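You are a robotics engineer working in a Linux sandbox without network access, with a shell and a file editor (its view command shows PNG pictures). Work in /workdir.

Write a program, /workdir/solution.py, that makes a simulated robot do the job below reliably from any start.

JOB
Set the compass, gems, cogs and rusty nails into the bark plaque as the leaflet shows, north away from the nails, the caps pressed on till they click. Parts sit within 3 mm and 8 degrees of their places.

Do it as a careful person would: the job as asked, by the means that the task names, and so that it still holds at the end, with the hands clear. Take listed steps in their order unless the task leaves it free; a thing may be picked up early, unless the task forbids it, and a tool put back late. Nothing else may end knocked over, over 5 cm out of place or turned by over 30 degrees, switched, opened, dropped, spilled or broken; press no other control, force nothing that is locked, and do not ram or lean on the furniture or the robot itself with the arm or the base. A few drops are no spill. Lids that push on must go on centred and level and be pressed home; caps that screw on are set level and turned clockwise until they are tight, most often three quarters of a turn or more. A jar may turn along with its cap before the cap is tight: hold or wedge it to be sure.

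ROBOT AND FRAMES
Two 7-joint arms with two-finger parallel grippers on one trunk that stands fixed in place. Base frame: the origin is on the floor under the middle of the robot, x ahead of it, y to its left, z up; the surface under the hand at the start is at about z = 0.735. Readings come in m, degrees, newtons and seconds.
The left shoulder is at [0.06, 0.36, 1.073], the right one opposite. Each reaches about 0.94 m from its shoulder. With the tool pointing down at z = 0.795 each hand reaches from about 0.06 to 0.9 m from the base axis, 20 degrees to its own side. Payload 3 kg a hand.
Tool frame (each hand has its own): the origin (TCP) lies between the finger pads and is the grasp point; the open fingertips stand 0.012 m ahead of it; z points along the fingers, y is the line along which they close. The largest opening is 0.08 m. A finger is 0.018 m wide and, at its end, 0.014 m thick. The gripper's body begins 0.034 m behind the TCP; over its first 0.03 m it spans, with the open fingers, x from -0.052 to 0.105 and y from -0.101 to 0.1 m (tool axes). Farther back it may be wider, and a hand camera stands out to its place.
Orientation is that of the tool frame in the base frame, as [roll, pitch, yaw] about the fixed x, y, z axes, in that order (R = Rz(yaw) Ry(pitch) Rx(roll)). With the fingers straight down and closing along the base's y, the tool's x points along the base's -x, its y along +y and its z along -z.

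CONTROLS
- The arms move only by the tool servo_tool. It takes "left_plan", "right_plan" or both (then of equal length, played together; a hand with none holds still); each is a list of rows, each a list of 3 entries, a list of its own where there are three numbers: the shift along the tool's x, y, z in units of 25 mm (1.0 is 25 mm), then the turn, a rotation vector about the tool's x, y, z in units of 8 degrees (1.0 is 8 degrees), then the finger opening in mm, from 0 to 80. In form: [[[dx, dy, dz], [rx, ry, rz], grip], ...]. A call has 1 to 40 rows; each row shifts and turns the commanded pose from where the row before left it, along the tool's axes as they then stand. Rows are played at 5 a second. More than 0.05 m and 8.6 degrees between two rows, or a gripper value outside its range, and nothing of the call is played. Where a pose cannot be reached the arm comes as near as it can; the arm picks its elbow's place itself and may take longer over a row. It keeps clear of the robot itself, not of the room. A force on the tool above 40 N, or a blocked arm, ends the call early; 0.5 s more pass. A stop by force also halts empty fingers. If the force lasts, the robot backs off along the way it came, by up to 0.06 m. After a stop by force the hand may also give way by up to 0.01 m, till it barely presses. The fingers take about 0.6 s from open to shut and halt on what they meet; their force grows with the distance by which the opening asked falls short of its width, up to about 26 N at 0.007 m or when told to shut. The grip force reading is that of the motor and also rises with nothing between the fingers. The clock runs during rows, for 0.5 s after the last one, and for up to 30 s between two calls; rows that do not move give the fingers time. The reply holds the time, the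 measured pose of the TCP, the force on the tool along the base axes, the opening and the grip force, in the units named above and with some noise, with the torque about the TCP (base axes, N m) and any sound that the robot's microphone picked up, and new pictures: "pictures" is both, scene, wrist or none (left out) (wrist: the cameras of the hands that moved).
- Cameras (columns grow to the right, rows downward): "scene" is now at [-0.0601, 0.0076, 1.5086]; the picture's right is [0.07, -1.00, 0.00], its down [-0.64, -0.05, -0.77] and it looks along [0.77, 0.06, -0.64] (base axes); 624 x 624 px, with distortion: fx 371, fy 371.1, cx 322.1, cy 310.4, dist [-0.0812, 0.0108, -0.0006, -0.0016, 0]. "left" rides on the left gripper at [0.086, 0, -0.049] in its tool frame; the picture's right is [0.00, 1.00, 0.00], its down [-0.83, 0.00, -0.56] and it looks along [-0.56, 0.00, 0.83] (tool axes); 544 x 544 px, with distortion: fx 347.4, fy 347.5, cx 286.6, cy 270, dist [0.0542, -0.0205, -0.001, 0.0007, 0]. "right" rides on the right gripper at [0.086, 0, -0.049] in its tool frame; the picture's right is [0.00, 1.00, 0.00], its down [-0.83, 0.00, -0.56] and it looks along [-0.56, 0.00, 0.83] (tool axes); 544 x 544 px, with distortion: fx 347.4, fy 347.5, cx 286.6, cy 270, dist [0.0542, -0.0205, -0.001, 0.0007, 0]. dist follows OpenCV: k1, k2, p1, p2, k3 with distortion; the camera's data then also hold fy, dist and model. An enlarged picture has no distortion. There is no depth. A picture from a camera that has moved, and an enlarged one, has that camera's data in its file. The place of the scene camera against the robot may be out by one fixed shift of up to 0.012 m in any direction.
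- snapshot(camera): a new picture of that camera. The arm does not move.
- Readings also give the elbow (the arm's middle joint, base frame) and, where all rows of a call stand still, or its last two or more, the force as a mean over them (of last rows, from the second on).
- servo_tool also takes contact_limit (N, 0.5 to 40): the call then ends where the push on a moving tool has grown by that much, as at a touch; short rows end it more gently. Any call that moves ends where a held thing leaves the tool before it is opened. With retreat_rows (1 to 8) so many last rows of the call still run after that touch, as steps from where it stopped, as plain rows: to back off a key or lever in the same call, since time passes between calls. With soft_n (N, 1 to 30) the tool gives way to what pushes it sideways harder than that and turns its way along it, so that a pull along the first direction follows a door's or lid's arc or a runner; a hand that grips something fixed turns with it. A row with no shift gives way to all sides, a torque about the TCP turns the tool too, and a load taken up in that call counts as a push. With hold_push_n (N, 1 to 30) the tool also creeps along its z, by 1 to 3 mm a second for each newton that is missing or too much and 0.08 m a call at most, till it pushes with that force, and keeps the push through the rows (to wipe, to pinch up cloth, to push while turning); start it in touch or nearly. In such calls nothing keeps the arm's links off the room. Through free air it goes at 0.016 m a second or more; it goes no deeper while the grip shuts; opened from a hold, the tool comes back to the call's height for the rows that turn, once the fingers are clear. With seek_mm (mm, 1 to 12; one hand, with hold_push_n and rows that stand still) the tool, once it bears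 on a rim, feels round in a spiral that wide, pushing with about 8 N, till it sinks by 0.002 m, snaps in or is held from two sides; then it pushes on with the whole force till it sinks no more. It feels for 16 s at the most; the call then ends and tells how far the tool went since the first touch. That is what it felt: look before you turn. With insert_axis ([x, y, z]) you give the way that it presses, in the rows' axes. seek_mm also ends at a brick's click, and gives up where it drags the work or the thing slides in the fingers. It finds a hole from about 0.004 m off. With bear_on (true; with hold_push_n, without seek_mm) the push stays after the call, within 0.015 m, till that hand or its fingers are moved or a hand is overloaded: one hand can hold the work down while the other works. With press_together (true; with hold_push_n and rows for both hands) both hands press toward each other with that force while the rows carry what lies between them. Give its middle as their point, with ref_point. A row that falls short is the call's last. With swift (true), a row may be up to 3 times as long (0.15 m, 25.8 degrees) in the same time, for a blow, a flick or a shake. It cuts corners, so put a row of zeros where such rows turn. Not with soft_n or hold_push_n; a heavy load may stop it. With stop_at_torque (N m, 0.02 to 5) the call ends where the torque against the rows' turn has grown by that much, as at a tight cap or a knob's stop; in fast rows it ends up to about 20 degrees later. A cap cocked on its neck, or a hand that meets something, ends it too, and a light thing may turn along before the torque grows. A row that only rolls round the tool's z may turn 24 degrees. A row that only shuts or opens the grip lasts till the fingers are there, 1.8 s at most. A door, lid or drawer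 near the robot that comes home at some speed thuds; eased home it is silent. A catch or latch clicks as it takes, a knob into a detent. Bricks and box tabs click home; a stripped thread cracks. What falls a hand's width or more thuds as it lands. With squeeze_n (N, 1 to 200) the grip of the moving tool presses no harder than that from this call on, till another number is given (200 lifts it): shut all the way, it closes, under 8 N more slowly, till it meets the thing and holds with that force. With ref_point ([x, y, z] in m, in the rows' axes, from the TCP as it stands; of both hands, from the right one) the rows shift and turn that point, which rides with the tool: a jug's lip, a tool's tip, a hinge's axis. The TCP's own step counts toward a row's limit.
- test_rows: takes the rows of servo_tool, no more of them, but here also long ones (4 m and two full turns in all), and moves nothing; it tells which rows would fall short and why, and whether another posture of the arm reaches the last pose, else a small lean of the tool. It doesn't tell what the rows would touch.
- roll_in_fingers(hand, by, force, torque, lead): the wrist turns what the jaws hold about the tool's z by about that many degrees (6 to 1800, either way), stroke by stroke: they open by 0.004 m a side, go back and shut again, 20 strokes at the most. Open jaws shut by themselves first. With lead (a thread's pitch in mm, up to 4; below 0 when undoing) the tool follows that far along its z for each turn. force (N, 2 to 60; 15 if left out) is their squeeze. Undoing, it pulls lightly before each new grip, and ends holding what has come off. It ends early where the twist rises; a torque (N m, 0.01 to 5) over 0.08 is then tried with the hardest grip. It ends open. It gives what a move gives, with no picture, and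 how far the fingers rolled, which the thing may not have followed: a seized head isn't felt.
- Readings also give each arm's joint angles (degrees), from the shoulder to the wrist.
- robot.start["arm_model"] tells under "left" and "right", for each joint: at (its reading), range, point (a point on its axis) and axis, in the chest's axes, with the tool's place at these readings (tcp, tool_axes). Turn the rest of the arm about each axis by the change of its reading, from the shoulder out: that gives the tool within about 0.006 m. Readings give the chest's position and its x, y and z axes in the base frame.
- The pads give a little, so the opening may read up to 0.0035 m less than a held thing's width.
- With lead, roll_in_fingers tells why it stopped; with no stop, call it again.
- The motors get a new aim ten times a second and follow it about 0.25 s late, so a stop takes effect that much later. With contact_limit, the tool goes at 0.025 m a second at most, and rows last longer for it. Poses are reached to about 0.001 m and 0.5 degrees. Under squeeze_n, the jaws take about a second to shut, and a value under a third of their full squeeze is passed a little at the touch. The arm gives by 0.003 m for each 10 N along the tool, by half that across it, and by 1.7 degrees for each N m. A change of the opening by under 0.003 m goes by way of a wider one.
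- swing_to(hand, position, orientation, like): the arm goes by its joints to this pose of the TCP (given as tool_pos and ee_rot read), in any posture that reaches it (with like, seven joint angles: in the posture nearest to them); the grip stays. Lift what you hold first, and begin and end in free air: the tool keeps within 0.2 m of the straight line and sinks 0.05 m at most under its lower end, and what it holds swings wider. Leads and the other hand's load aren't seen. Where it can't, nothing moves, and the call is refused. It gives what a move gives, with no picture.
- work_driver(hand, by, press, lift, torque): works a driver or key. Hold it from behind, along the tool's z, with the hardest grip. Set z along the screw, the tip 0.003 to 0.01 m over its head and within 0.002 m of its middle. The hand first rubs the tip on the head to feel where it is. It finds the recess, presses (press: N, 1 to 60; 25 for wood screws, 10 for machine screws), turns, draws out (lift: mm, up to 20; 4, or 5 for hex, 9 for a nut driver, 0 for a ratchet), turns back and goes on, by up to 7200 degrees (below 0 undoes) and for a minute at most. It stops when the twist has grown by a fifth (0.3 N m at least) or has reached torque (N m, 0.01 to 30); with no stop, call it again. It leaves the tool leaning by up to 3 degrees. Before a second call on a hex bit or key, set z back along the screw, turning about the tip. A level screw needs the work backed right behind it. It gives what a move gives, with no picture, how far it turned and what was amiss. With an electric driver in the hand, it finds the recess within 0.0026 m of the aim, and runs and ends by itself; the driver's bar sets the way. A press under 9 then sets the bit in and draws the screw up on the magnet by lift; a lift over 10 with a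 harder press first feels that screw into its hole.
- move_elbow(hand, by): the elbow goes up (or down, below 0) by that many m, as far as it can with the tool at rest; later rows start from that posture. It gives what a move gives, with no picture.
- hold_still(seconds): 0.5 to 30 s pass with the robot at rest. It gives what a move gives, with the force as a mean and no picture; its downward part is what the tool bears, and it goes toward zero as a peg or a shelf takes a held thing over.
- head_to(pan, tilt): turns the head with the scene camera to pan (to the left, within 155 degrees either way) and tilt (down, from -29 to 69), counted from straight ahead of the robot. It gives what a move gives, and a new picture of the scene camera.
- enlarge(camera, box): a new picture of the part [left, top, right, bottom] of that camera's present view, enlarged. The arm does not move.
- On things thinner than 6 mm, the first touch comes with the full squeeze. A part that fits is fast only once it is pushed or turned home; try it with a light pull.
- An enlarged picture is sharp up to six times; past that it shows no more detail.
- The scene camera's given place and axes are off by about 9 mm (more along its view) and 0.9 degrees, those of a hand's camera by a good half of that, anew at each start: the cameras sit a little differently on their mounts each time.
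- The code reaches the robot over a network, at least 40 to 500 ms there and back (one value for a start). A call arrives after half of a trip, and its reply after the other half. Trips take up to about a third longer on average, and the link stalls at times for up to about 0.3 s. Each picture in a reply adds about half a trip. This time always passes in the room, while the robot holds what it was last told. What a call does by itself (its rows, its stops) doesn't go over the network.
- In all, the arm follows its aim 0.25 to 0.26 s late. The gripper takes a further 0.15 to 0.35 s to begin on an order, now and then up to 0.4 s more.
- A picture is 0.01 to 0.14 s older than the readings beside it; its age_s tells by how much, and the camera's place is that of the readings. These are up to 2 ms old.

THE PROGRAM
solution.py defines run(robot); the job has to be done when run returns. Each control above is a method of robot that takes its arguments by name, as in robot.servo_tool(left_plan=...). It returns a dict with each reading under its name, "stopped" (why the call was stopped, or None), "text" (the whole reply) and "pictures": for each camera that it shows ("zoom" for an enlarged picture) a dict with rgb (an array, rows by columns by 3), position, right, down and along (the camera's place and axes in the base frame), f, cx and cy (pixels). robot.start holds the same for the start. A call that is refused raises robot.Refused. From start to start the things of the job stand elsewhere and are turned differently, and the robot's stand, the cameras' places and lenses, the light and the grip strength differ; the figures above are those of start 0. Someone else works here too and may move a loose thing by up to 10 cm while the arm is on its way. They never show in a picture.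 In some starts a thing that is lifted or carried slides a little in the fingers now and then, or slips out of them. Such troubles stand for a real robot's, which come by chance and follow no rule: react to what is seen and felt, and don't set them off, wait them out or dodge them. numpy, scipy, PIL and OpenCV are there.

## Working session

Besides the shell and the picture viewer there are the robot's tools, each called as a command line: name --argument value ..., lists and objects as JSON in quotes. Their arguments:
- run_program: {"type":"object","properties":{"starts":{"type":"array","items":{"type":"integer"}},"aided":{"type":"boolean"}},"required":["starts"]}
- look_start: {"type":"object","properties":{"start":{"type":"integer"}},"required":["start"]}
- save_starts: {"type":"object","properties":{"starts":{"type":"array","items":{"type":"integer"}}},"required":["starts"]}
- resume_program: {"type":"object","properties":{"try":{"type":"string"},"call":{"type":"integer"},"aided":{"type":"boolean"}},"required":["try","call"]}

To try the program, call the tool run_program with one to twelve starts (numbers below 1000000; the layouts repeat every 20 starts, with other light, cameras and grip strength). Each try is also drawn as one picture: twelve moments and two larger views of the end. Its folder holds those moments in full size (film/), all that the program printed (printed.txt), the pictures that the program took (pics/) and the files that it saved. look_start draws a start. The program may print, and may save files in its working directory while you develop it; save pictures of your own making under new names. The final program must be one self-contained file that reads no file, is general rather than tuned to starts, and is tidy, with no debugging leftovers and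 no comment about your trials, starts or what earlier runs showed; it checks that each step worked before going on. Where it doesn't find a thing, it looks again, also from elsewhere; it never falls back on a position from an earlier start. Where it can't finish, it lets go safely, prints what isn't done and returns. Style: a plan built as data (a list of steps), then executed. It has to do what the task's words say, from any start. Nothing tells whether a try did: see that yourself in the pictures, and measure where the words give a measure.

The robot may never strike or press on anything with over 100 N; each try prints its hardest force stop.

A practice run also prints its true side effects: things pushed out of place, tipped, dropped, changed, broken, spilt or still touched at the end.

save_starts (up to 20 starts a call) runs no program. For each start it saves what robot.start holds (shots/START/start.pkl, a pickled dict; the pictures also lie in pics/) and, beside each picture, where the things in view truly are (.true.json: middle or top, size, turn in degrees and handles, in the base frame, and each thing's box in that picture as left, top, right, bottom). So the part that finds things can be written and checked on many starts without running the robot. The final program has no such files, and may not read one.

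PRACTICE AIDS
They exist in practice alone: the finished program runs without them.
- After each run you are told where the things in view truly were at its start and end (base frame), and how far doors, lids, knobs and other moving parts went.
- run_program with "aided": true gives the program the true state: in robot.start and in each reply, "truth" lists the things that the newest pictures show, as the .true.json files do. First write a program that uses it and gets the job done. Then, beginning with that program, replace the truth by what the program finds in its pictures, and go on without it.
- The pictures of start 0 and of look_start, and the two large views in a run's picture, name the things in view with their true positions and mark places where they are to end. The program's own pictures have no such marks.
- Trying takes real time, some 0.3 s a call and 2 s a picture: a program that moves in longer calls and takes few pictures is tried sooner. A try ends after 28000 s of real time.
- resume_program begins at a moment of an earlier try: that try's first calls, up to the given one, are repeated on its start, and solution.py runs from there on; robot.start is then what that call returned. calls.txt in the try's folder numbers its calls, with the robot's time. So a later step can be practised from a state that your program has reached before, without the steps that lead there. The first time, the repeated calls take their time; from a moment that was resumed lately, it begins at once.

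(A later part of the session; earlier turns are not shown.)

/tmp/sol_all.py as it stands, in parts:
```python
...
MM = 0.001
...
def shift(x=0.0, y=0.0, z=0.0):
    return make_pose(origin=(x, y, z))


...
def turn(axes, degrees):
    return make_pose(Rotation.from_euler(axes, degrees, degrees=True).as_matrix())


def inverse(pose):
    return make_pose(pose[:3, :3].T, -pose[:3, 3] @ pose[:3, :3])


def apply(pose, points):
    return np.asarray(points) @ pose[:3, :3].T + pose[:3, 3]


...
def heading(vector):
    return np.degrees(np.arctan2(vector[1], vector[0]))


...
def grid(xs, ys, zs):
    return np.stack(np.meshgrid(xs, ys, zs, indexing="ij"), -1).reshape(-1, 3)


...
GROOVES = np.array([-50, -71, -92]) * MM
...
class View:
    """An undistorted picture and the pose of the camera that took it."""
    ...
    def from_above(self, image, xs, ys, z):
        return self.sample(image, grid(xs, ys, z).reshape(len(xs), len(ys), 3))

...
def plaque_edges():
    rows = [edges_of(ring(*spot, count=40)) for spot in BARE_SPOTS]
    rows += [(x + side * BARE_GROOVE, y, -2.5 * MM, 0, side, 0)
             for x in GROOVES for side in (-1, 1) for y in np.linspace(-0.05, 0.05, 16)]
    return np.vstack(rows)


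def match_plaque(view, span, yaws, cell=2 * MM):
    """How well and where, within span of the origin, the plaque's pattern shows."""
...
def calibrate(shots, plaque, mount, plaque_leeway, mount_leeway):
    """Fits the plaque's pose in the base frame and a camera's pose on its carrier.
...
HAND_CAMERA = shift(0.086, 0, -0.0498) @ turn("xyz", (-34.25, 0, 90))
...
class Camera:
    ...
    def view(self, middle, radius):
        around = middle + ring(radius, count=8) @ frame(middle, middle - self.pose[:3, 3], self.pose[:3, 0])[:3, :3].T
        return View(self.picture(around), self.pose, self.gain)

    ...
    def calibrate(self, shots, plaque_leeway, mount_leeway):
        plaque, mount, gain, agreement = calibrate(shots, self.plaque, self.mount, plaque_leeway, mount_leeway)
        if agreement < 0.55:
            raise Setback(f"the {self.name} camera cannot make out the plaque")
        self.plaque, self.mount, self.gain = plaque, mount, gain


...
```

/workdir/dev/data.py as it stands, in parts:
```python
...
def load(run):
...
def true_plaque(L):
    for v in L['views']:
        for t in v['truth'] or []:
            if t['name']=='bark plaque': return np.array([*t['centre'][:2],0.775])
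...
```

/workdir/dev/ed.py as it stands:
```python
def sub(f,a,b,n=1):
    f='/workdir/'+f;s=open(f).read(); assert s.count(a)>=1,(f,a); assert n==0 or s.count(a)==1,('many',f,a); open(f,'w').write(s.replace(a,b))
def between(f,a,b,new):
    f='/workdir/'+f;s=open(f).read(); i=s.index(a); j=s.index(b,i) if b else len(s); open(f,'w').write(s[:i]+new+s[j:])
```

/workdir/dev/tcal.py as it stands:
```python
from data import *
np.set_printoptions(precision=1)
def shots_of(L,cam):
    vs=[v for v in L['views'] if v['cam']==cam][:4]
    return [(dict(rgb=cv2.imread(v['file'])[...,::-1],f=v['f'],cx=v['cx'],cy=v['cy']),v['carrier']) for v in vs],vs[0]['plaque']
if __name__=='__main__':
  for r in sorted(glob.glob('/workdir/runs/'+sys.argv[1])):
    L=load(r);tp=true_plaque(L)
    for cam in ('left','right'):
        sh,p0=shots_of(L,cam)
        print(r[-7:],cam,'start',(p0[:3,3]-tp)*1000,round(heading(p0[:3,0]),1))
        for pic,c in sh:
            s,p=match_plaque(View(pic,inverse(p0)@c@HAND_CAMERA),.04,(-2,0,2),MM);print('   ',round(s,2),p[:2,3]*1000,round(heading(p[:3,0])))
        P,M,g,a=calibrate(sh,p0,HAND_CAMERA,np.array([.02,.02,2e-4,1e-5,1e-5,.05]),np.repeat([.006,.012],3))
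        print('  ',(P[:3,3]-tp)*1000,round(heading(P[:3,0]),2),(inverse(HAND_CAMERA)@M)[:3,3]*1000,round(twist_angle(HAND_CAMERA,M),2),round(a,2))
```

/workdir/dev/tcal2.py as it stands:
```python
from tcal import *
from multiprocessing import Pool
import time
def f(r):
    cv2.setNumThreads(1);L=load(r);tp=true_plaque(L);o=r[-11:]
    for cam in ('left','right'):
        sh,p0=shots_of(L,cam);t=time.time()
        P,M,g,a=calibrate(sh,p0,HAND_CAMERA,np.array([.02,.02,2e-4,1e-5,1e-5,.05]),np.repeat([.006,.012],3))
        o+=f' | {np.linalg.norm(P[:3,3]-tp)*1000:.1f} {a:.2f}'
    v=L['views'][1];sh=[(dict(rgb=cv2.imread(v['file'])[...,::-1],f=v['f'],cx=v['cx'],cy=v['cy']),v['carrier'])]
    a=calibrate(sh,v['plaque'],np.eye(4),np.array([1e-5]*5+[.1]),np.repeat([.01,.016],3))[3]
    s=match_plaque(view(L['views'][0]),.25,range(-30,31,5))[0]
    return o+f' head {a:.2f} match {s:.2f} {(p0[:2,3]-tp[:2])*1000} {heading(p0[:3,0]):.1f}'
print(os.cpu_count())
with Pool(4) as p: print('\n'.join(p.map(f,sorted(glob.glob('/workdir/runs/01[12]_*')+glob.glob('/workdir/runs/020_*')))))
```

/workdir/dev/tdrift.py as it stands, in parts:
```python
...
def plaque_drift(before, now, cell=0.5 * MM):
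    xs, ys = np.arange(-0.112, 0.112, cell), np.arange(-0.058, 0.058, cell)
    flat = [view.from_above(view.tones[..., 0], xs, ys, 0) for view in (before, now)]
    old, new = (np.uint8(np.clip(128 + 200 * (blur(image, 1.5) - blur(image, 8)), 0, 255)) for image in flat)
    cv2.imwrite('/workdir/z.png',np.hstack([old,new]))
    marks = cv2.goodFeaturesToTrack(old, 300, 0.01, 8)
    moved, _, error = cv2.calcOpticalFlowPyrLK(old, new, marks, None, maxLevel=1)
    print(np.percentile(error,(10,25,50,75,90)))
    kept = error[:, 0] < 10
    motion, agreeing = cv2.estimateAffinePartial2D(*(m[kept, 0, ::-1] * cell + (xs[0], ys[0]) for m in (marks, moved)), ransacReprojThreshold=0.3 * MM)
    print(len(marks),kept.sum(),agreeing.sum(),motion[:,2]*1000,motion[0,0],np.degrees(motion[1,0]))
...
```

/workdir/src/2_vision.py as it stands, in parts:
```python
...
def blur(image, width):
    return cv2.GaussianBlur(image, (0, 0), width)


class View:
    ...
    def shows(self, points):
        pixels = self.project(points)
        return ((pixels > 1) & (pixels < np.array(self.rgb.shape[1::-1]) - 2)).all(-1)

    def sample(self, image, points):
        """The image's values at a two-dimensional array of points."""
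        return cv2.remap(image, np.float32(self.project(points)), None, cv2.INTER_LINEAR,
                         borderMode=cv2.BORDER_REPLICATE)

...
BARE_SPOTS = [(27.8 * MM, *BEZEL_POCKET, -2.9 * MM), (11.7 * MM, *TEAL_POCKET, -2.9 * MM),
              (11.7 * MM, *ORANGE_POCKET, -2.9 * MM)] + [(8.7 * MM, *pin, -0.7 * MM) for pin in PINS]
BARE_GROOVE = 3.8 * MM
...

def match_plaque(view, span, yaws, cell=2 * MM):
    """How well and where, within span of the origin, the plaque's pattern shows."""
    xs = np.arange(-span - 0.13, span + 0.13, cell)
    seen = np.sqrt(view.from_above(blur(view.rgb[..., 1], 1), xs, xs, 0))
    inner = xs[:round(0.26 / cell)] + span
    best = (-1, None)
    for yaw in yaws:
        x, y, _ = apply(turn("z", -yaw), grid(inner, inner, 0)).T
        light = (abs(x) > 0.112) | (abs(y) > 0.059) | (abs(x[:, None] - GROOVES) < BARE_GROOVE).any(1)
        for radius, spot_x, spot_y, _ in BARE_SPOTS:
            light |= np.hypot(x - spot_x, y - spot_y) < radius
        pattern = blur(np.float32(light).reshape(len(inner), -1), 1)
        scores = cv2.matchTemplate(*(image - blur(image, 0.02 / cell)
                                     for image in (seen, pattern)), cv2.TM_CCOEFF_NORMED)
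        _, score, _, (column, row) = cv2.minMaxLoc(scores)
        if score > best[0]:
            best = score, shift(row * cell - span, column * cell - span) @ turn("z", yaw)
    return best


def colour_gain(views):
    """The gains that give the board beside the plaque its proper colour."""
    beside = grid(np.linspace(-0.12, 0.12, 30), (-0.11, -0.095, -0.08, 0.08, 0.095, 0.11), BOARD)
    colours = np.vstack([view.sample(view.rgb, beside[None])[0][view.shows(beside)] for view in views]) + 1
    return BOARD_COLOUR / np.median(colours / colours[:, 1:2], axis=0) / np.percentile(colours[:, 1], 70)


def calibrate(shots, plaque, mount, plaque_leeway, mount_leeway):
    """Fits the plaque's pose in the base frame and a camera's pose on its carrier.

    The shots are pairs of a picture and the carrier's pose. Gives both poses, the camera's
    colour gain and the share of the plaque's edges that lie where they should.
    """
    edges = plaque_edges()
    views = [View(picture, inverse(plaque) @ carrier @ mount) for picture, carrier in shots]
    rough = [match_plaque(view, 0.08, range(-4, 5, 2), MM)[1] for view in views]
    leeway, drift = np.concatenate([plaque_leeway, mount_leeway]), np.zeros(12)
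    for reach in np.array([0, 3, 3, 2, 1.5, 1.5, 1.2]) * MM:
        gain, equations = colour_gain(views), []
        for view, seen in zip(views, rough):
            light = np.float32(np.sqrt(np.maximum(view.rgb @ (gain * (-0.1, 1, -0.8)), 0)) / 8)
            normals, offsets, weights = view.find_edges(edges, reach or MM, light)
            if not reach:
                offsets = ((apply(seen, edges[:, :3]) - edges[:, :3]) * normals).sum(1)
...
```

```bash
cd /workdir/dev && cat > tcal3.py <<'E'
from tcal import *
r='/workdir/runs/020_start37';L=load(r);tp=true_plaque(L)
sh,p0=shots_of(L,'left')
PL,ML=np.array([.02,.02,2e-4,1e-5,1e-5,.05]),np.repeat([.006,.012],3)
P,M=shift(*tp),HAND_CAMERA
for it in range(5):
    for pic,c in sh:
        s,p=match_plaque(View(pic,inverse(P)@c@M),.04,range(-6,7,1),MM);print('   ',round(s,2),p[:2,3]*1000,round(heading(p[:3,0])),pic['f'],pic['rgb'].shape)
    P,M,g,a=calibrate(sh,P,M,PL,ML)
    d=inverse(HAND_CAMERA)@M
    print('  ',(P[:3,3]-tp)*1000,round(heading(P[:3,0]),2),d[:3,3]*1000,Rotation.from_matrix(d[:3,:3]).as_rotvec(degrees=True),round(a,2))
ims=[]
xs=np.arange(-.16,.16,.0008)
for pic,c in sh:
    v=View(pic,inverse(shift(*tp))@c@HAND_CAMERA)
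    im=np.clip(v.from_above(v.rgb,xs,xs,0)*1.3,0,255).astype(np.uint8)[...,::-1].copy()
    for e in plaque_edges(): cv2.circle(im,(int((e[1]+.16)/.0008),int((e[0]+.16)/.0008)),1,(255,0,255),-1)
    ims.append(im)
cv2.imwrite('/workdir/z.png',np.vstack([np.hstack(ims[:2]),np.hstack(ims[2:])]))
E
python3 tcal3.py; head -20 ../runs/020_start37/trace.txt
```

```text
    0.45 [4. 3.] 1 713.4 (544, 544, 3)
    0.32 [20. 19.] -1 566.8 (544, 544, 3)
    0.39 [ 22. -13.] 1 452.2 (544, 544, 3)
    0.34 [  9. -12.] 0 521.1 (544, 544, 3)
   [14.1 -2.6 -0. ] 3.95 [-7.  -6.5  0.1] [-0.3 -0.  -3.6] 0.59
    0.42 [-10.  -2.] 0 713.4 (544, 544, 3)
    0.33 [-19.  11.] -1 566.8 (544, 544, 3)
    0.34 [ 1. -2.] 1 452.2 (544, 544, 3)
    0.35 [-17.  -1.] 1 521.1 (544, 544, 3)
   [-0.2  0.3 -0. ] -0.1 [-7.7 -6.7 14.8] [ 0.2 -0.4 -0.2] 0.97
    0.64 [-1.  2.] 0 713.4 (544, 544, 3)
    0.53 [-1. -2.] 0 566.8 (544, 544, 3)
    0.6 [2. 5.] 0 452.2 (544, 544, 3)
    0.57 [2. 0.] 0 521.1 (544, 544, 3)
   [-0.2  0.3 -0. ] -0.12 [-7.6 -6.7 14.8] [ 0.2 -0.5 -0.1] 0.98
    0.64 [-1.  2.] 0 713.4 (544, 544, 3)
    0.52 [-1. -2.] 0 566.8 (544, 544, 3)
    0.6 [2. 5.] 0 452.2 (544, 544, 3)
    0.57 [2. 0.] 0 521.1 (544, 544, 3)
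   [-0.2  0.3 -0. ] -0.12 [-7.6 -6.7 14.8] [ 0.2 -0.5 -0.1] 0.97
    0.64 [-1.  2.] 0 713.4 (544, 544, 3)
    0.52 [-1. -2.] 0 566.8 (544, 544, 3)
    0.6 [2. 5.] 0 452.2 (544, 544, 3)
    0.57 [2. 0.] 0 521.1 (544, 544, 3)
   [-0.2  0.3 -0.1] -0.12 [-7.6 -6.8 14.9] [ 0.2 -0.5 -0.1] 0.97
   . 2.5 r se 9 {} [0.419, -0.4993, 1.0286] [179.8, 0.3, -160.0] w 0.0799 F [-0.4, -0.1, 0.6] q [0, -27, -21, 151, -11, 55, -32]
   . 5.2 l se 6 {} [0.4206, 0.4985, 1.0315] [-180.0, 0.0, 159.9] w 0.08 F [0.3, 0.4, -0.6] q [-7, -26, -13, 151, -7, 55, -35]
   . 13.9 l se 14 {} [0.6798, 0.1113, 0.9271] [179.9, 0.1, 179.8] w 0.08 F [-0.3, 0.7, 0.3] q [16, 30, 7, 99, -4, 52, 24]
   . 16.5 l se 7 {} [0.7049, -0.0258, 0.9066] [179.8, -10.0, -160.3] w 0.08 F [-0.5, 0.1, -0.1] q [25, 53, 7, 60, 2, 74, 48]
   . 21.8 l se 20 {} [0.7531, 0.0981, 0.8965] [180.0, 10.0, 89.7] w 0.08 F [0.5, 0.4, 0.4] q [-1, 47, 26, 81, -12, 53, -66]
   . 26.2 l se 16 {} [0.7324, 0.0191, 0.9153] [-180.0, -9.9, 9.9] w 0.08 F [0.1, 0.7, 0.5] q [5, 47, 32, 80, -36, 54, -124]
   . 32.1 l se 21 {} [0.4211, 0.5011, 1.0301] [-179.7, 0.2, 160.1] w 0.08 F [0.2, -0.6, -0.1] q [-33, -26, 11, 151, 6, 55, -46]
   . 33.8 l sw 0 {'hand': 'left', 'position': [0.4200000000000003, 0.4999999999999993, 1.0299999999999998], 'orientation': [180.0, 0.0, 160.00000000000003], 'like': [-7.4, -26.3, -13.3, 150.9, -7.2, 55.0, -35.4]} [0.42, 0.5004, 1.0304] [180.0, 0.1, 159.9] w 0.08 F [0.3, -0.3, -0.1] q [-8, -26, -13, 151, -7, 55, -36]
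   . 37.6 r se 15 {} [0.6837, -0.0711, 0.9245] [179.8, -0.1, 179.6] w 0.0799 F [0.5, -0.7, 0.8] q [24, 33, 1, 94, -1, 54, 26]
   . 40.2 r se 7 {} [0.6897, 0.053, 0.9041] [-179.8, -10.1, 159.6] w 0.0799 F [0.8, -1.0, -0.2] q [30, 54, 2, 60, 6, 73, 50]
   . 45.5 r se 20 {} [0.7523, -0.0617, 0.8954] [-180.0, 9.9, -90.4] w 0.0799 F [-0.5, -0.3, -0.4] q [7, 48, 20, 77, -7, 54, -66]
   . 49.8 r se 16 {} [0.7329, 0.0196, 0.9143] [-180.0, -10.1, -10.3] w 0.0799 F [-0.6, -0.6, -0.7] q [13, 50, 25, 73, -31, 56, -124]
< survey 
      nail [ 25.4 199.7  -4. ] T1 yaw-89 s0.83 | err [-2.6 -0.3  3. ] T0 yaw-90.0
      nail [-22.6 199.8  -4. ] T0 yaw-90 s0.83 | err [-2.6 -0.2  3. ] T0 yaw-90.0
      nail [ 76.8 200.9  -7. ] T1 yaw-89 s0.81 | err [ 0.8  0.9 -0. ] T0 yaw-90.0
      brass bezel [-181.1  -97.5  -33.7] T0 yaw-0 s0.80 | err [-1.1 -0.5  0.3] T0 yaw-126.0
      compass [  84.  -115.2  -14.3] T1 yaw118 s0.72 | err [ 0.  -0.2 -0.3] T0 yaw118.0
      large cog [  51.5 -315.7  -18.1] T1 yaw94 s0.76 | err [-0.5 -0.7 -0.1] T0 yaw94.0
      medium cog [ -47.5 -271.9  -18.1] T1 yaw90 s0.73 | err [-0.5 -0.9 -0.1] T0 yaw90.0
```

View /workdir/z.png

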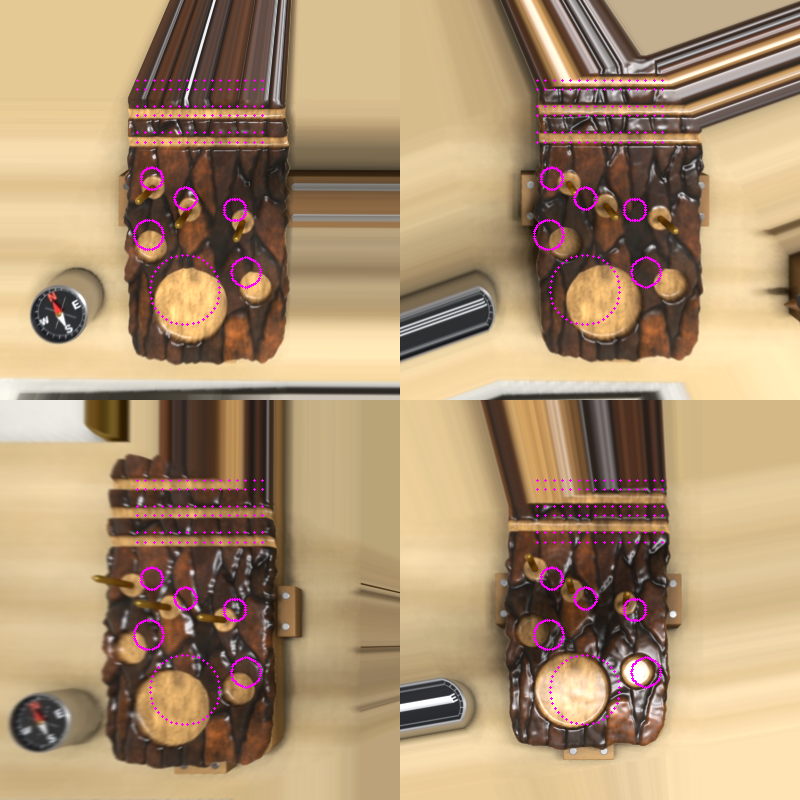

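```bash
cd /workdir/dev && cat ed.py && python3 - <<'E'
from ed import *
f='src/2_vision.py'
between(f,'def match_plaque(','def colour_gain(','''def match_plaque(view, span, yaws, heights=(0,), cell=2 * MM):
    """How well and where, within span of the origin, the plaque's pattern shows."""
    def detail(image):
        return np.float32(image - blur(image, 0.02 / cell))

    xs = np.arange(-span - 0.13, span + 0.13, cell)
    inner, green = xs[:round(0.26 / cell)] + span, np.sqrt(blur(view.rgb[..., 1], 1))
    planes = [grid(xs, xs, z).reshape(len(xs), -1, 3) for z in heights]
    flats = [detail(view.sample(green, plane)) * view.shows(plane) for plane in planes]
    best = (-1, None)
    for yaw in yaws:
        x, y, _ = apply(turn("z", -yaw), grid(inner, inner, 0)).T
        light = (abs(x) > 0.112) | (abs(y) > 0.059) | (abs(x[:, None] - GROOVES) < BARE_GROOVE).any(1)
        for radius, spot_x, spot_y, _ in BARE_SPOTS:
            light |= np.hypot(x - spot_x, y - spot_y) < radius
        pattern = detail(blur(np.float32(light).reshape(len(inner), -1), 1))
        for z, flat in zip(heights, flats):
            _, score, _, (column, row) = cv2.minMaxLoc(cv2.matchTemplate(flat, pattern, cv2.TM_CCOEFF_NORMED))
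            if score > best[0]:
                best = score, shift(row * cell - span, column * cell - span, z) @ turn("z", yaw)
    return best


''')
sub(f,"rough = [match_plaque(view, 0.08, range(-4, 5, 2), MM)[1] for view in views]","rough = [match_plaque(view, 0.08, range(-4, 5, 2), np.arange(-24, 25, 6) * MM, MM)[1] for view in views]")
E
grep -n "def colour_gain" -B3 -A2 ../src/2_vision.py; sed -i 's/,.04,(-2,0,2),MM)/,.08,(-2,0,2),np.arange(-24,25,6)*MM,MM)/; s/p\[:2,3\]\*1000/p[:3,3]*1000/' tcal.py; time python3 tcal.py 020_start37; time python3 tcal2.py
```

```text
def sub(f,a,b,n=1):
    f='/workdir/'+f;s=open(f).read(); assert s.count(a)>=1,(f,a); assert n==0 or s.count(a)==1,('many',f,a); open(f,'w').write(s.replace(a,b))
def between(f,a,b,new):
    f='/workdir/'+f;s=open(f).read(); i=s.index(a); j=s.index(b,i) if b else len(s); open(f,'w').write(s[:i]+new+s[j:])
154-    return best
155-
156-
157:def colour_gain(views):
158-    """The gains that give the board beside the plaque its proper colour."""
159-    beside = grid(np.linspace(-0.12, 0.12, 30), (-0.11, -0.095, -0.08, 0.08, 0.095, 0.11), BOARD)
start37 left start [30.7 -5.7  0. ] -0.3
    0.67 [-32.  16.  12.] 0
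    0.63 [-34.  12.  18.] 0
    0.62 [-21.  10.  12.] 0
    0.63 [-27.  -3.  18.] 0
   [-0.2  0.3 -0. ] -0.11 [-7.6 -6.6 14.8] 0.53 0.98
start37 right start [30.7 -5.7  0. ] -0.3
    0.66 [-35.   5.   0.] 0
    0.7 [-35.   7.   0.] 0
    0.47 [-30.  -1.   0.] 0
    0.63 [-27.   6.   0.] 0
   [-0.2  0.4  0. ] -0.14 [0.1 3.  5. ] 0.42 0.98
2
/011_start5 | 0.3 0.87 | 0.4 0.98 head 0.98 match 0.72 [-1.8  2.4] 0.0
/012_start0 | 0.2 0.94 | 0.1 0.97 head 0.97 match 0.67 [10.9 16. ] 0.9
/012_start1 | 0.4 0.97 | 0.5 0.97 head 0.98 match 0.72 [  9.4 -11.2] 0.0
/012_start4 | 0.3 0.95 | 0.4 0.96 head 0.97 match 0.65 [-30.4  -9.8] -0.2
/012_start6 | 0.2 0.96 | 0.4 0.97 head 0.99 match 0.73 [-20.8   6.2] 0.2
/012_start7 | 0.4 0.98 | 0.4 0.96 head 0.99 match 0.71 [ -5.7 -16.6] -0.7
/012_start9 | 0.3 0.96 | 0.3 0.98 head 0.96 match 0.72 [4.7 9.8] 0.4
020_start21 | 0.3 0.97 | 0.5 0.97 head 0.99 match 0.73 [ 8.4 -7.9] -0.9
020_start22 | 0.4 0.95 | 0.3 0.95 head 0.97 match 0.76 [-3.4  5.8] -0.1
020_start32 | 0.1 0.96 | 0.2 0.97 head 0.96 match 0.67 [16.4 10.3] 0.3
020_start35 | 0.4 0.95 | 0.4 0.97 head 0.98 match 0.68 [-1.9 -9.8] -0.9
020_start36 | 0.4 0.98 | 0.3 0.91 head 0.97 match 0.68 [  3.5 -10.4] -0.4
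020_start37 | 0.4 0.98 | 0.4 0.98 head 0.97 match 0.54 [30.7 -5.7] -0.3
real	0m8.508s
user	0m12.558s
sys	0m0.583s

real	1m1.183s
user	1m54.666s
sys	0m3.592s
```

```bash
cd /workdir && grep -h -i "snap\|click" runs/020_*/trace.txt runs/012_*/trace.txt | cut -c1-40,95-230 | awk '{print}' | head -50; grep -c "contact_limit': 28" runs/020_*/trace.txt runs/012_*/trace.txt
```

```text
   . 543.0 l se 8 {'contact_limit': 16} 7 F [-0.8, 0.6, 0.6] q [9, 38, 16, 109, -17, 36, -37] heard: snap stopped in row 8 (left hand): the force on the tool changed by as much
   . 576.0 l se 8 {'contact_limit': 16}  F [-4.5, 2.4, 12.7] q [28, 38, 0, 107, 0, 35, 64] heard: snap
   . 609.5 l se 8 {'contact_limit': 16}  F [-1.7, -0.5, 0.7] q [21, 38, 10, 107, -12, 36, -34] heard: snap stopped in row 8 (left hand): the force on the tool changed by as muc
   . 473.0 l se 8 {'contact_limit': 16}  F [-4.7, 3.0, 13.0] q [12, 41, 16, 104, -18, 38, -14] heard: snap
   . 509.7 l se 8 {'contact_limit': 16}  [-2.7, 2.7, 11.6] q [12, 44, 21, 100, -24, 40, -26] heard: snap
   . 547.9 l se 8 {'contact_limit': 16}  [0.3, 0.3, 9.5] q [12, 44, 24, 101, -26, 40, -40] heard: snap
   . 344.7 r se 8 {'contact_limit': 16}  F [-1.4, -1.2, 10.8] q [17, 51, 22, 88, -24, 46, -59] heard: snap
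   . 502.5 l se 8 {'contact_limit': 16} 2 F [-0.9, 0.3, 0.9] q [23, 41, -5, 102, 5, 38, -40] heard: snap stopped in row 8 (left hand): the force on the tool changed by as much 
   . 536.6 l se 8 {'contact_limit': 16} [-5.9, 0.6, 14.2] q [19, 41, 3, 101, -3, 37, -67] heard: snap
   . 607.3 l se 8 {'contact_limit': 16} [-0.3, 0.8, 0.4] q [19, 40, 6, 103, -7, 36, -62] heard: snap stopped in row 8 (left hand): the force on the tool changed by as much as w
   . 370.0 r se 8 {'contact_limit': 16} 6 F [-1.6, -1.2, 8.9] q [16, 53, 19, 82, -21, 48, -48] heard: snap
   . 528.2 l se 8 {'contact_limit': 16}  F [-2.3, 1.0, 10.9] q [28, 53, 7, 80, -8, 48, -35] heard: snap
   . 564.6 l se 8 {'contact_limit': 16} 38 F [-5.5, 4.8, 12.6] q [41, 53, -7, 80, 8, 47, 49] heard: snap
   . 424.6 r se 8 {'contact_limit': 16} 9 F [-5.3, -3.6, 13.0] q [19, 50, 20, 87, -23, 46, -41] heard: snap
   . 463.0 r se 8 {'contact_limit': 16} F [-0.3, -0.4, 0.3] q [15, 46, 21, 96, -22, 42, -44] heard: snap stopped in row 8 (right hand): the force on the tool changed by as much
   . 499.9 r se 8 {'contact_limit': 16} 9 F [-0.2, -0.8, 0.6] q [14, 42, 20, 103, -21, 39, -45] heard: snap stopped in row 8 (right hand): the force on the tool changed by as m
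   . 422.2 l se 8 {'contact_limit': 16} 8 F [-0.6, 2.2, 11.2] q [18, 37, 6, 109, -8, 35, -42] heard: snap
   . 461.8 l se 8 {'contact_limit': 16} F [-2.8, 2.8, 12.0] q [21, 38, 7, 107, -8, 35, -55] heard: snap
   . 499.9 l se 8 {'contact_limit': 16}  [-5.9, 5.5, 12.6] q [21, 39, 10, 107, -12, 36, -51] heard: snap
   . 434.1 l se 8 {'contact_limit': 16}  F [-5.0, 2.6, 12.0] q [8, 44, 16, 97, -18, 41, -39] heard: snap
   . 468.7 l se 8 {'contact_limit': 16}  F [-6.3, 2.8, 14.4] q [2, 49, 28, 94, -31, 45, -100] heard: snap
   . 455.8 r se 8 {'contact_limit': 16} 7 F [-4.2, -3.8, 11.3] q [13, 52, 29, 88, -32, 47, -108] heard: snap
   . 504.5 l se 8 {'contact_limit': 16} 2 F [-1.5, 0.7, -0.4] q [23, 42, 9, 100, -9, 39, -35] heard: snap stopped in row 7 (left hand): the force on the tool changed by as much
   . 667.7 l se 8 {'contact_limit': 16} 9 F [-4.1, 1.3, 12.7] q [25, 42, 10, 100, -12, 39, -49] heard: snap
   . 456.3 r se 8 {'contact_limit': 16} 35 F [-6.0, -0.4, 12.6] q [19, 47, 10, 90, -12, 43, -57] heard: snap
   . 501.9 l se 8 {'contact_limit': 16}  F [-3.4, 1.7, 10.0] q [35, 58, 2, 69, -2, 53, -35] heard: snap
   . 569.2 l se 8 {'contact_limit': 16} 5 F [-4.8, 3.3, 12.8] q [36, 64, 7, 57, -13, 65, -44] heard: snap
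   . 526.1 l se 8 {'contact_limit': 16}  F [-2.9, 2.8, 12.2] q [30, 55, 4, 75, -4, 50, -18] heard: snap
   . 565.1 r se 8 {'contact_limit': 16} 9 F [-4.3, -2.9, 12.4] q [2, 46, 25, 97, -27, 43, -32] heard: snap
   . 609.4 l se 8 {'contact_limit': 16}  F [-3.4, 4.5, 10.1] q [43, 60, -6, 66, 7, 54, 71] heard: snap
runs/020_start21/trace.txt:0
runs/020_start22/trace.txt:0
runs/020_start32/trace.txt:1
runs/020_start35/trace.txt:0
runs/020_start36/trace.txt:0
runs/020_start37/trace.txt:0
runs/012_start0/trace.txt:0
runs/012_start1/trace.txt:0
runs/012_start4/trace.txt:0
runs/012_start6/trace.txt:0
runs/012_start7/trace.txt:0
runs/012_start9/trace.txt:0
```

```bash
cd /workdir && cat src/4_room.py src/6_grips.py
```

```text
# ----------------------------------------------------------------------------------- obstacles

@dataclass
class Block:
    """A box whose upright edges are rounded; a cylinder if they are rounded all the way."""
    pose: np.ndarray
    half: tuple
    rounding: float = 0

    def covers(self, points):
        """Whether the points lie over or under it, if it stands square."""
        return (abs(np.asarray(points)[..., :2] - self.pose[:2, 3]) < self.half[:2]).all(-1)


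def slab(x, y, top):
    """A block on the table, between the x and y limits in mm."""
    return Block(shift(np.mean(x) * MM, np.mean(y) * MM, top - 0.1), (np.ptp(x) * MM / 2, np.ptp(y) * MM / 2, 0.1))


def cylinder(pose, radius, height):
    return Block(pose, (radius, radius, height / 2), radius)


WORK_BOARD = slab((-145, 155), (-370, 370), BOARD)
PLAQUE = slab((-110, 110), (-59, 59), 0)
RACK = slab((-40, 96), (145, 255), RACK_TOP)
FIXTURES = [
    slab((-900, 900), (-1500, 1500), TABLE), WORK_BOARD, PLAQUE,
    slab((-124, 124), (-18, 18), -8 * MM), slab((-18, 18), (-71, 71), -8 * MM),     # cleats
    slab((-40, 96), (145, 155), RACK_TOP), slab((-40, 96), (245, 255), RACK_TOP),   # rails of the nail rack
    slab((-150, 175), (408, 660), 48 * MM), slab((-110, 140), (440, 630), 75 * MM),  # washing basket
    slab((-150, 250), (-700, -398), 5 * MM),                                        # folded shirts
] + [cylinder(shift(*pin, PIN_TOP / 2), 2.5 * MM, PIN_TOP) for pin in PINS]
LEAFLET_SLOPE = 30


def find_leaflet(view):
    """The leaflet, which leans back from the dark line at its foot."""
    line = grid(3 * MM, np.linspace(-0.12, 0.12, 60), MM)
    feet = [turn("z", yaw) @ shift(x, 0, TABLE) for yaw in np.arange(-6, 6, 0.5)
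            for x in np.arange(0.16, 0.21, 0.5 * MM)]
    light = view.sample(view.tones[..., 0], np.array([apply(foot, line) for foot in feet]))
    foot = feet[np.median(light, axis=1).argmin()]
    return Block(foot @ turn("y", LEAFLET_SLOPE) @ shift(0.05, 0, 0.15), (0.05, 0.31, 0.16))


@cache
def hand_points(opening):
    """Points on the hand in the tool's frame, and how many of the first are on the fingers; opening in mm."""
    finger = [grid(np.linspace(-9, 9, 5), np.linspace(0, 14, 4), (-6, 0, 4, 8, 12)),
              grid((-10, 0, 10), (12, 20), -15), grid((-10.5, 0, 10.5), (11, 18, 26), (-24, -32))]
    finger = np.vstack(finger) + (0, opening / 2, 0)
    body = [grid(np.linspace(-x, x, count), np.linspace(-102, 102, 19), z)
            for x, count, z in ((20, 5, -34), (26, 2, -55), (32, 2, -90))]
    body += [grid((-52, -41, -30), (-18, 0, 18), (-45, -65, -86))]      # the box on its back, then the camera
    body += [grid(x, (-13, 0, 13), z) for x, z in ((74, -48), (86, -49), (96, -55), (107, -64), (112, -85))]
    body += [ring(radius, z=z, count=16) for radius, z in ((48, -110), (75, -135), (75, -200), (75, -270))]
    return np.vstack([finger, finger * (1, -1, 1), *body]) * MM, 2 * len(finger)


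class Room:
    """Measures gaps to a set of blocks and parts. Height over a level top counts fourfold."""

    def __init__(self, fixtures, parts):
        blocks = fixtures + [block for part in parts for block in part.blocks]
        poses = np.array([inverse(block.pose) for block in blocks])
        self.axes = np.float32(poses[:, :3, :3].transpose(1, 0, 2))
        self.offsets = np.float32(poses[:, :3, 3].T[..., None])
        self.rounding = np.float32([[block.rounding] for block in blocks])
        self.half = np.float32([block.half for block in blocks]).T[..., None]
        self.stretch = np.float32(np.where(abs(poses[:, 2, 2:3]) > 0.98, 4, 1))

    def gaps(self, points):
        x, y, z = abs(self.axes @ np.float32(points.T) + self.offsets) - self.half
        x, y, z = x + self.rounding, y + self.rounding, z * self.stretch
        flat = np.hypot(np.maximum(x, 0), np.maximum(y, 0)) + np.minimum(np.maximum(x, y), 0) - self.rounding
        return (np.hypot(np.maximum(flat, 0), np.maximum(z, 0)) + np.minimum(np.maximum(flat, z), 0)).min(0)

    def hand_gap(self, tool, opening):
        """The least gap round the hand, less an allowance for all but the fingers."""
        points, count = hand_points(round(opening / MM))
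        fingers, body = (gaps.min() for gaps in np.split(self.gaps(apply(tool, points)), [count]))
        return min(fingers, body - np.clip(body / 3, 0, 3 * MM))

    def hidden_share(self, points, eye):
        along = np.geomspace(0.01, 1, 24)[:, None, None]
        gaps = self.gaps((points + along * (eye - points)).reshape(-1, 3))
        return (gaps.reshape(len(along), -1).min(0) < 0).mean()


def supports(kind, x, y):
    """The heights at which such a part may rest at this place."""
    if kind is NAIL and RACK.covers((x, y)):
        return RACK_TOP, RACK_NOTCH
    if PLAQUE.covers((x, y)):
        return (0, -NAIL.radius) if kind is NAIL else (0,)
    return (BOARD if WORK_BOARD.covers((x, y)) else TABLE),


# -------------------------------------------------------------------------------- choosing grips

RELEASE = 6 * MM            # by how much the fingers open to let go
TOO_COSTLY = 20
FREE_SPOTS = sorted([(x, y) for x in (-0.11, -0.07, -0.03, 0.01, 0.05) for y in np.arange(-0.32, 0.33, 0.04)]
                    + [(-0.22, y) for y in np.arange(-0.2, 0.21, 0.05)], key=lambda spot: abs(spot[1]))


@dataclass(eq=False)
class Grip:
    arm: Arm
    tool: np.ndarray        # where the tool takes the part
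    hold: np.ndarray        # the part's pose in the tool's frame
    style: tuple            # equal for grips that differ only by a turn about the part's axis
    opening: float = 0
    release: np.ndarray = None  # where the tool lets go

    def resembles(self, other):
        near = distance(self.tool, other.tool) < 0.013 and twist_angle(self.tool, other.tool) < 12
        return near and self.arm is other.arm


def cheapest_first(options, expand, limit=TOO_COSTLY):
    """Yields (cost, result) in rising order, given (cost, option) in rising order.

    expand(option) gives pairs of added cost and result; it is only called when that may matter.
    """
    waiting, serial = [], itertools.count()
    for cost, option in itertools.chain(options, [(limit, None)]):
        while waiting and waiting[0][0] <= min(cost, limit):
            yield heapq.heappop(waiting)[::2]
        if cost >= limit:
            return
        for added, result in expand(option):
            heapq.heappush(waiting, (cost + added, next(serial), result))


def crowding(gap):
    return TOO_COSTLY if gap < 0.7 * MM else 3 * max(1 - gap / (6 * MM), 0) ** 2


def width_across(kind, hold):
    """How far the fingers must open to clear the part on both sides."""
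    return 2 * abs(apply(hold, kind.shells[0])[:, 1]).max()


@cache
def grip_shapes(kind):
    """(cost, style, tool pose in the part's frame) of the grips that close across the part's axis."""
    shoulder = kind.bodies[0][2][1] * MM
    line, shapes = grid(0, 0, np.arange(0.25 * MM, shoulder, 0.5 * MM) - kind.height / 2), []
    places = [(aside, 0) for aside in (0, -3, 3, -6, 6)]
    if kind is NAIL:
        places = [(0, along) for along in (0, -15, 15, -30, 30, -45, 45, -55, 55, -61, 61, 66)]
    for lean, back, (aside, along) in itertools.product(np.arange(-150, 151, 7.5), (0, 1.2, 2.5, 4, 6), places):
        tool = tool_pose((0, 0, along * MM), 0, lean) @ shift(aside * MM, 0, (kind.bite - back) * MM - FINGERTIP)
        x, _, z = apply(inverse(tool), line).T
        touching = ((abs(x) < 8 * MM) & (z < FINGERTIP - (MM if abs(lean) > 40 else 0))).sum() / 2
        if touching >= 4:
            cost = back / 3 + abs(aside) / 4 + abs(along) / 25 + max(6.5 - touching, 0) / 2
            shapes.append((cost, (lean, back, aside + along), tool))
    return shapes


def grips(part, arms, rough=False):
    """Yields (cost, grip), cheapest first. arms maps each arm to what it costs to call on it.

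    A rough grip takes a tumbled gem or cap from above in whatever way it lies.
    """
    kind = part.kind
    if rough:
        base = shift(*part.middle)
    elif part.tilt < 8 and kind is not NAIL:
        base = frame(part.middle, UP, part.pose[:3, 0])
    else:
        base = frame(part.middle, part.pose[:3, 2], UP)
    options = []
    for spin in range(0, 360, 18):
        spun = base @ turn("z", spin)
        if abs(spun[2, 1]) < 0.35:
            options += [(cost + abs(spun[2, 1]) * 8 + abs(abs(style[0]) - 90 * (kind is NAIL)) / 25, (spun, style, tool))
                        for cost, style, tool in grip_shapes(kind) if spun[2, :3] @ tool[:3, 2] < -0.64]

    def with_arms(option):
        spun, style, tool = option
        tool = spun @ tool
        for arm, cost in arms.items():
            swing = abs(arm.coordinates(tool)[3] - yaws[arm])
            yield cost + arm.strain(tool) + swing / 500, Grip(arm, tool, inverse(tool) @ part.pose, style)

    yaws = {arm: arm.coordinates(arm.aim)[3] for arm in arms}
    return cheapest_first(by_cost(options), with_arms)


def fitting(kind, room, grip):
    """Yields the added cost and the grip with the best opening at which the hand gets to the part."""
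    way = [grip.tool, grip.tool @ shift(0, 0, -0.012), grip.tool @ shift(0, 0, -0.03), shift(0, 0, 0.012) @ grip.tool]
    options = []
    for spare, cost in ((8 * MM, 0), (4 * MM, 1)):
        opening, gap = width_across(kind, grip.hold) + spare, 1
        for tool in way:
            if gap > 0:
                gap = min(gap, room.hand_gap(tool, opening))
        options.append((cost + crowding(gap), replace(grip, opening=opening)))
        if options[-1][0] < 1:
            break
    yield min(options, key=lambda option: option[0])


def release_cost(kind, grip, tool, room):
    cost = grip.arm.strain(tool)
    if cost < TOO_COSTLY:
        cost += crowding(room.hand_gap(tool, width_across(kind, grip.hold) + RELEASE))
    return cost


def seatings(kind, seat, grip, room):
    """(cost, tool pose), cheapest first, of the ways to let the part go in or just over its seat."""
    if kind is NAIL:
        level = frame(seat[:3, 3], seat[:3, 2], UP) @ inverse(frame((0, 0, 0), UP, -grip.hold[2, :3]))
        goals = [(drop / 4 - 1, shift(0, 0, drop * MM) @ level) for drop in (4, 5, 6.5, 8, 10)]
    else:
        goals = [(0, seat @ turn("z", spin)) for spin in np.arange(0, 360, kind.period or 18)]
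        if kind is not CAP:
            fingertips = apply(seat @ inverse(grip.hold), hand_points(round(2 * kind.radius / MM))[0])[:, 2].min()
            drop = np.clip(1.5 * MM - fingertips, 0, 2.5 * MM)
            goals = [(drop / MM, raised(goal, drop)) for _, goal in goals]
    tools = [(cost, goal @ inverse(grip.hold)) for cost, goal in goals]
    lean = angle(-UP, tools[0][1][:3, 2])
    options = [(cost + (max(lean - 15, 0) / 10) ** 2 + release_cost(kind, grip, tool, room), tool)
               for cost, tool in tools if lean < 34]
    return by_cost(option for option in options if option[0] < TOO_COSTLY)


def free_spots(part, room):
    """(cost, place) of the best few places with room all round to put the part down."""
    reach = grid(0, np.linspace(-1, 1, 11), 0) * part.kind.size if part.kind is NAIL else ring(part.kind.radius, count=12)
    spots = []
    for x, y in FREE_SPOTS:
        level, *others = {supports(CAP, x + dx, y + dy)[0] for dx, dy, _ in reach * 1.2}
        if level < 0 and not others and room.gaps(reach + (x, y, level + 7.5 * MM)).min() > 0.024:
            far = np.hypot(x + 0.15, y) * 6 + np.linalg.norm((x, y) - part.middle[:2]) * 2
            spots.append((far + (level == TABLE) * 0.6, np.array([x, y, level])))
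    return by_cost(spots)[:3]


def set_downs(kind, grip, spots, room, on_side=False):
    """(cost, tool pose), cheapest first, of a few ways to put the part down level or on its side."""
    options = []
    for lean in np.arange(-30, 46, 7.5):
        tilt = Part(kind, tool_pose((0, 0, 0), 0, lean) @ grip.hold).tilt
        off = abs(tilt - 90) * 1.2 if on_side else tilt
        if off > (8 if kind is NAIL else 35):
            continue
        for yaw in range(0, 360, 30):
            tool = tool_pose((0, 0, 0), yaw, lean)
            pose = tool @ grip.hold
            if kind is not NAIL or abs(pose[0, 2]) < 0.1:
                cost = (off / 20) ** 2 + (lean / 35) ** 2 + twist_angle(pose, turn("z", -90)) / 60 * (kind.period == 360)
                options += [(cost + far, shift(*(place + UP * kind.depth(pose) - pose[:3, 3])) @ tool)
                            for far, place in spots]

    def with_room(tool):
        cost = release_cost(kind, grip, tool, room)
        if on_side and cost < TOO_COSTLY:       # the next grip will come slantwise over its top
            pose = tool @ grip.hold
            slantwise = tool_pose(pose[:3, 3], heading(pose[:3, 2]), 48) @ shift(0, 0, -FINGERTIP)
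            cost += release_cost(kind, grip, raised(slantwise, 2 * MM), room)
        yield cost, tool

    return list(itertools.islice(cheapest_first(by_cost(options), with_room), 4))


def shoves(part, arms, room):
    """Yields (arm, start, end) for shut fingers to push a cornered part to where it can be gripped."""
    kind = part.kind
    shell = apply(part.pose, np.vstack(kind.shells)) - part.middle
    ways = np.outer((1, -1), unit(part.pose[:3, 2] * (1, 1, 0))) if kind is NAIL else ring(1, count=16)
    for length, way in itertools.product((0.01, 0.025, 0.05, 0.08), ways):
        track = part.middle + np.outer(np.linspace(0.3, 1, 8), way * length)
        if kind is not NAIL and room.gaps(track).min() < 0.6 * kind.radius:
            continue
        options = []
        for yaw, lean, depth in itertools.product(range(0, 360, 90), (0, -15, 15, 22.5, 30), (2 * MM, -1.5 * MM)):
            tool = tool_pose((0, 0, 0), heading(way) + yaw, lean)
            tips = apply(tool, grid((-9, 9), (-14, 14), (6, 12)) * MM)
            tool[:3, 3] = (part.middle + way * ((shell @ way).min() - (tips @ way).max())
                           - UP * (depth + tips[:, 2].min()) - np.cross(UP, way) * (tips.mean(0) @ np.cross(UP, way)))
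            path = [shift(*way * run) @ tool for run in np.linspace(-3 * MM, length, 8)]
            cost = abs(lean) / 20 + (depth < 0) + crowding(min(room.hand_gap(pose, 0) for pose in path))
            options += [(cost + toll + arm.strain(path[0]), arm, path[0], path[-1]) for arm, toll in arms.items()]
        options = by_cost(option for option in options if option[0] < TOO_COSTLY)
        moved = Part(kind, shift(*way * length) @ part.pose)
        if options and any(cheapest_first(grips(moved, arms, kind.domed), partial(fitting, kind, room), 7)):
            yield from (option[1:] for option in options[:3])
```

```bash
cd /workdir && python3 - <<'E'
import re,glob
n=0
for f in sorted(glob.glob('runs/020_*/trace.txt')+glob.glob('runs/012_*/trace.txt')):
    for l in open(f):
        if l.startswith('< held_fit'):
            n+=1
            m=re.search(r'moved \[(.*?)\] ([\d.]+)deg',l)
            v=[float(x) for x in m[1].split()]
            if max(map(abs,v))>0.9 or float(m[2])>4: print(f[5:16],re.sub(r'\[[^\]]*\]','',l[11:].strip(),1))
print(n)
E
```

```text
012_start0/ nail  T1 yaw90 s0.69 | err [ 0.1  0.2 -3.3] T2 yaw90.0 moved [-0.1 -0.   5.9] 1.4deg [0.2s z104]
012_start0/ nail  T3 yaw90 s0.68 | err [-0.1  0.4 -3.8] T0 yaw90.0 moved [ 0.3 -0.   3.7] 2.9deg [0.1s z110]
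012_start1/ compass  T0 yaw175 s0.73 | err [ 0.6  0.4 -0.5] T0 yaw175.0 moved [-0.1 -0.1 -0.2] 7.3deg [0.1s z46]
012_start1/ nail  T4 yaw91 s0.65 | err [ 0.1  0.5 -4.1] T1 yaw91.0 moved [0.2 0.1 4.2] 3.4deg [0.1s z97]
012_start1/ nail  T3 yaw90 s0.63 | err [ 0.8  1.1 -2.5] T1 yaw91.0 moved [15.3  0.  -1.8] 3.1deg [0.1s z103]
012_start4/ compass  T1 yaw81 s0.71 | err [ 0.7 -1.3 -0.1] T0 yaw81.0 moved [-0.4 -0.4 -0.1] 5.8deg [0.0s z47]
012_start6/ cap  T143 yaw-4 s0.61 | err [-4.   0.7  0. ] T90 yaw90.0 moved [ 3.3  0.  -0.1] 17.6deg [0.1s z86]
012_start6/ cap  T86 yaw-2 s0.54 | err [-0.1 -0.  -0.2] T92 yaw7.0 moved [ 1.3  0.3 -0.7] 18.9deg [0.1s z90]
012_start7/ small cog  T0 yaw-10 s0.89 | err [-0.7 -1.1  0.6] T0 yaw150.0 moved [ 0.9 -0.   2. ] 0.5deg [0.2s z78]
012_start9/ small cog  T0 yaw69 s0.79 | err [-0.4 -1.2  0.8] T0 yaw-91.0 moved [1.1 0.1 1.6] 1.0deg [0.2s z91]
020_start21 compass  T2 yaw169 s0.70 | err [ 0.2 -1.   0.4] T0 yaw175.0 moved [-0.4 -0.  -0.3] 4.9deg [0.2s z38]
020_start22 orange gem  T1 yaw-0 s0.80 | err [-0.5 -1.9  1.6] T0 yaw21.0 moved [ 2.3  0.  -1.7] 1.3deg [0.1s z32]
020_start22 compass  T1 yaw-131 s0.72 | err [ 1.6 -0.5 -1. ] T0 yaw-130.0 moved [-0.3 -0.3  2.5] 8.7deg [0.1s z44]
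020_start32 orange gem  T2 yaw-0 s0.83 | err [-0.3 -1.   1.7] T0 yaw126.0 moved [ 1.   0.1 -0.8] 2.0deg [0.1s z26]
020_start32 compass  T0 yaw46 s0.81 | err [ 1.6 -1.5 -0.4] T0 yaw47.0 moved [-1.9  0.   0.9] 1.3deg [0.2s z38]
020_start32 small cog  T1 yaw-5 s0.85 | err [ 0.2 -0.5  0.6] T0 yaw-85.0 moved [0.1 0.1 0.2] 4.4deg [0.1s z59]
020_start32 cap  T17 yaw-1 s0.71 | err [ 1.6  0.7 -1.2] T1 yaw104.0 moved [-1.7  0.   1.1] 16.8deg [0.2s z72]
020_start35 teal gem  T3 yaw-0 s0.84 | err [-0.2  0.6  1.5] T0 yaw78.0 moved [ 1.6 -0.3 -1.2] 3.2deg [0.1s z29]
020_start36 compass  T0 yaw-157 s0.75 | err [ 1.9 -0.  -0.1] T0 yaw-157.0 moved [-1.4 -0.3  0.5] 1.3deg [0.1s z38]
020_start37 teal gem  T1 yaw-0 s0.82 | err [-13.9   8.   16.5] T2 yaw32.0 moved [ 11.9   0.5 -10.4] 1.4deg [0.1s z39]
020_start37 teal gem  T8 yaw-53 s0.70 | err [-13.6  19.2   7.3] T1 yaw44.0 moved [ 8.5  0.4 -9.9] 30.8deg [0.1s z52]
020_start37 teal gem  T13 yaw-47 s0.62 | err [-19.6  18.    5.8] T0 yaw42.0 moved [ 11.3   0.3 -10.8] 28.2deg [0.1s z58]
020_start37 teal gem  T171 yaw-170 s0.74 | err [-8.9  4.9 11.3] T0 yaw43.0 moved [ 4.6  1.  -9.6] 14.4deg [0.1s z64]
307<stdin>:9: DeprecationWarning: 'count' is passed as positional argument
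```

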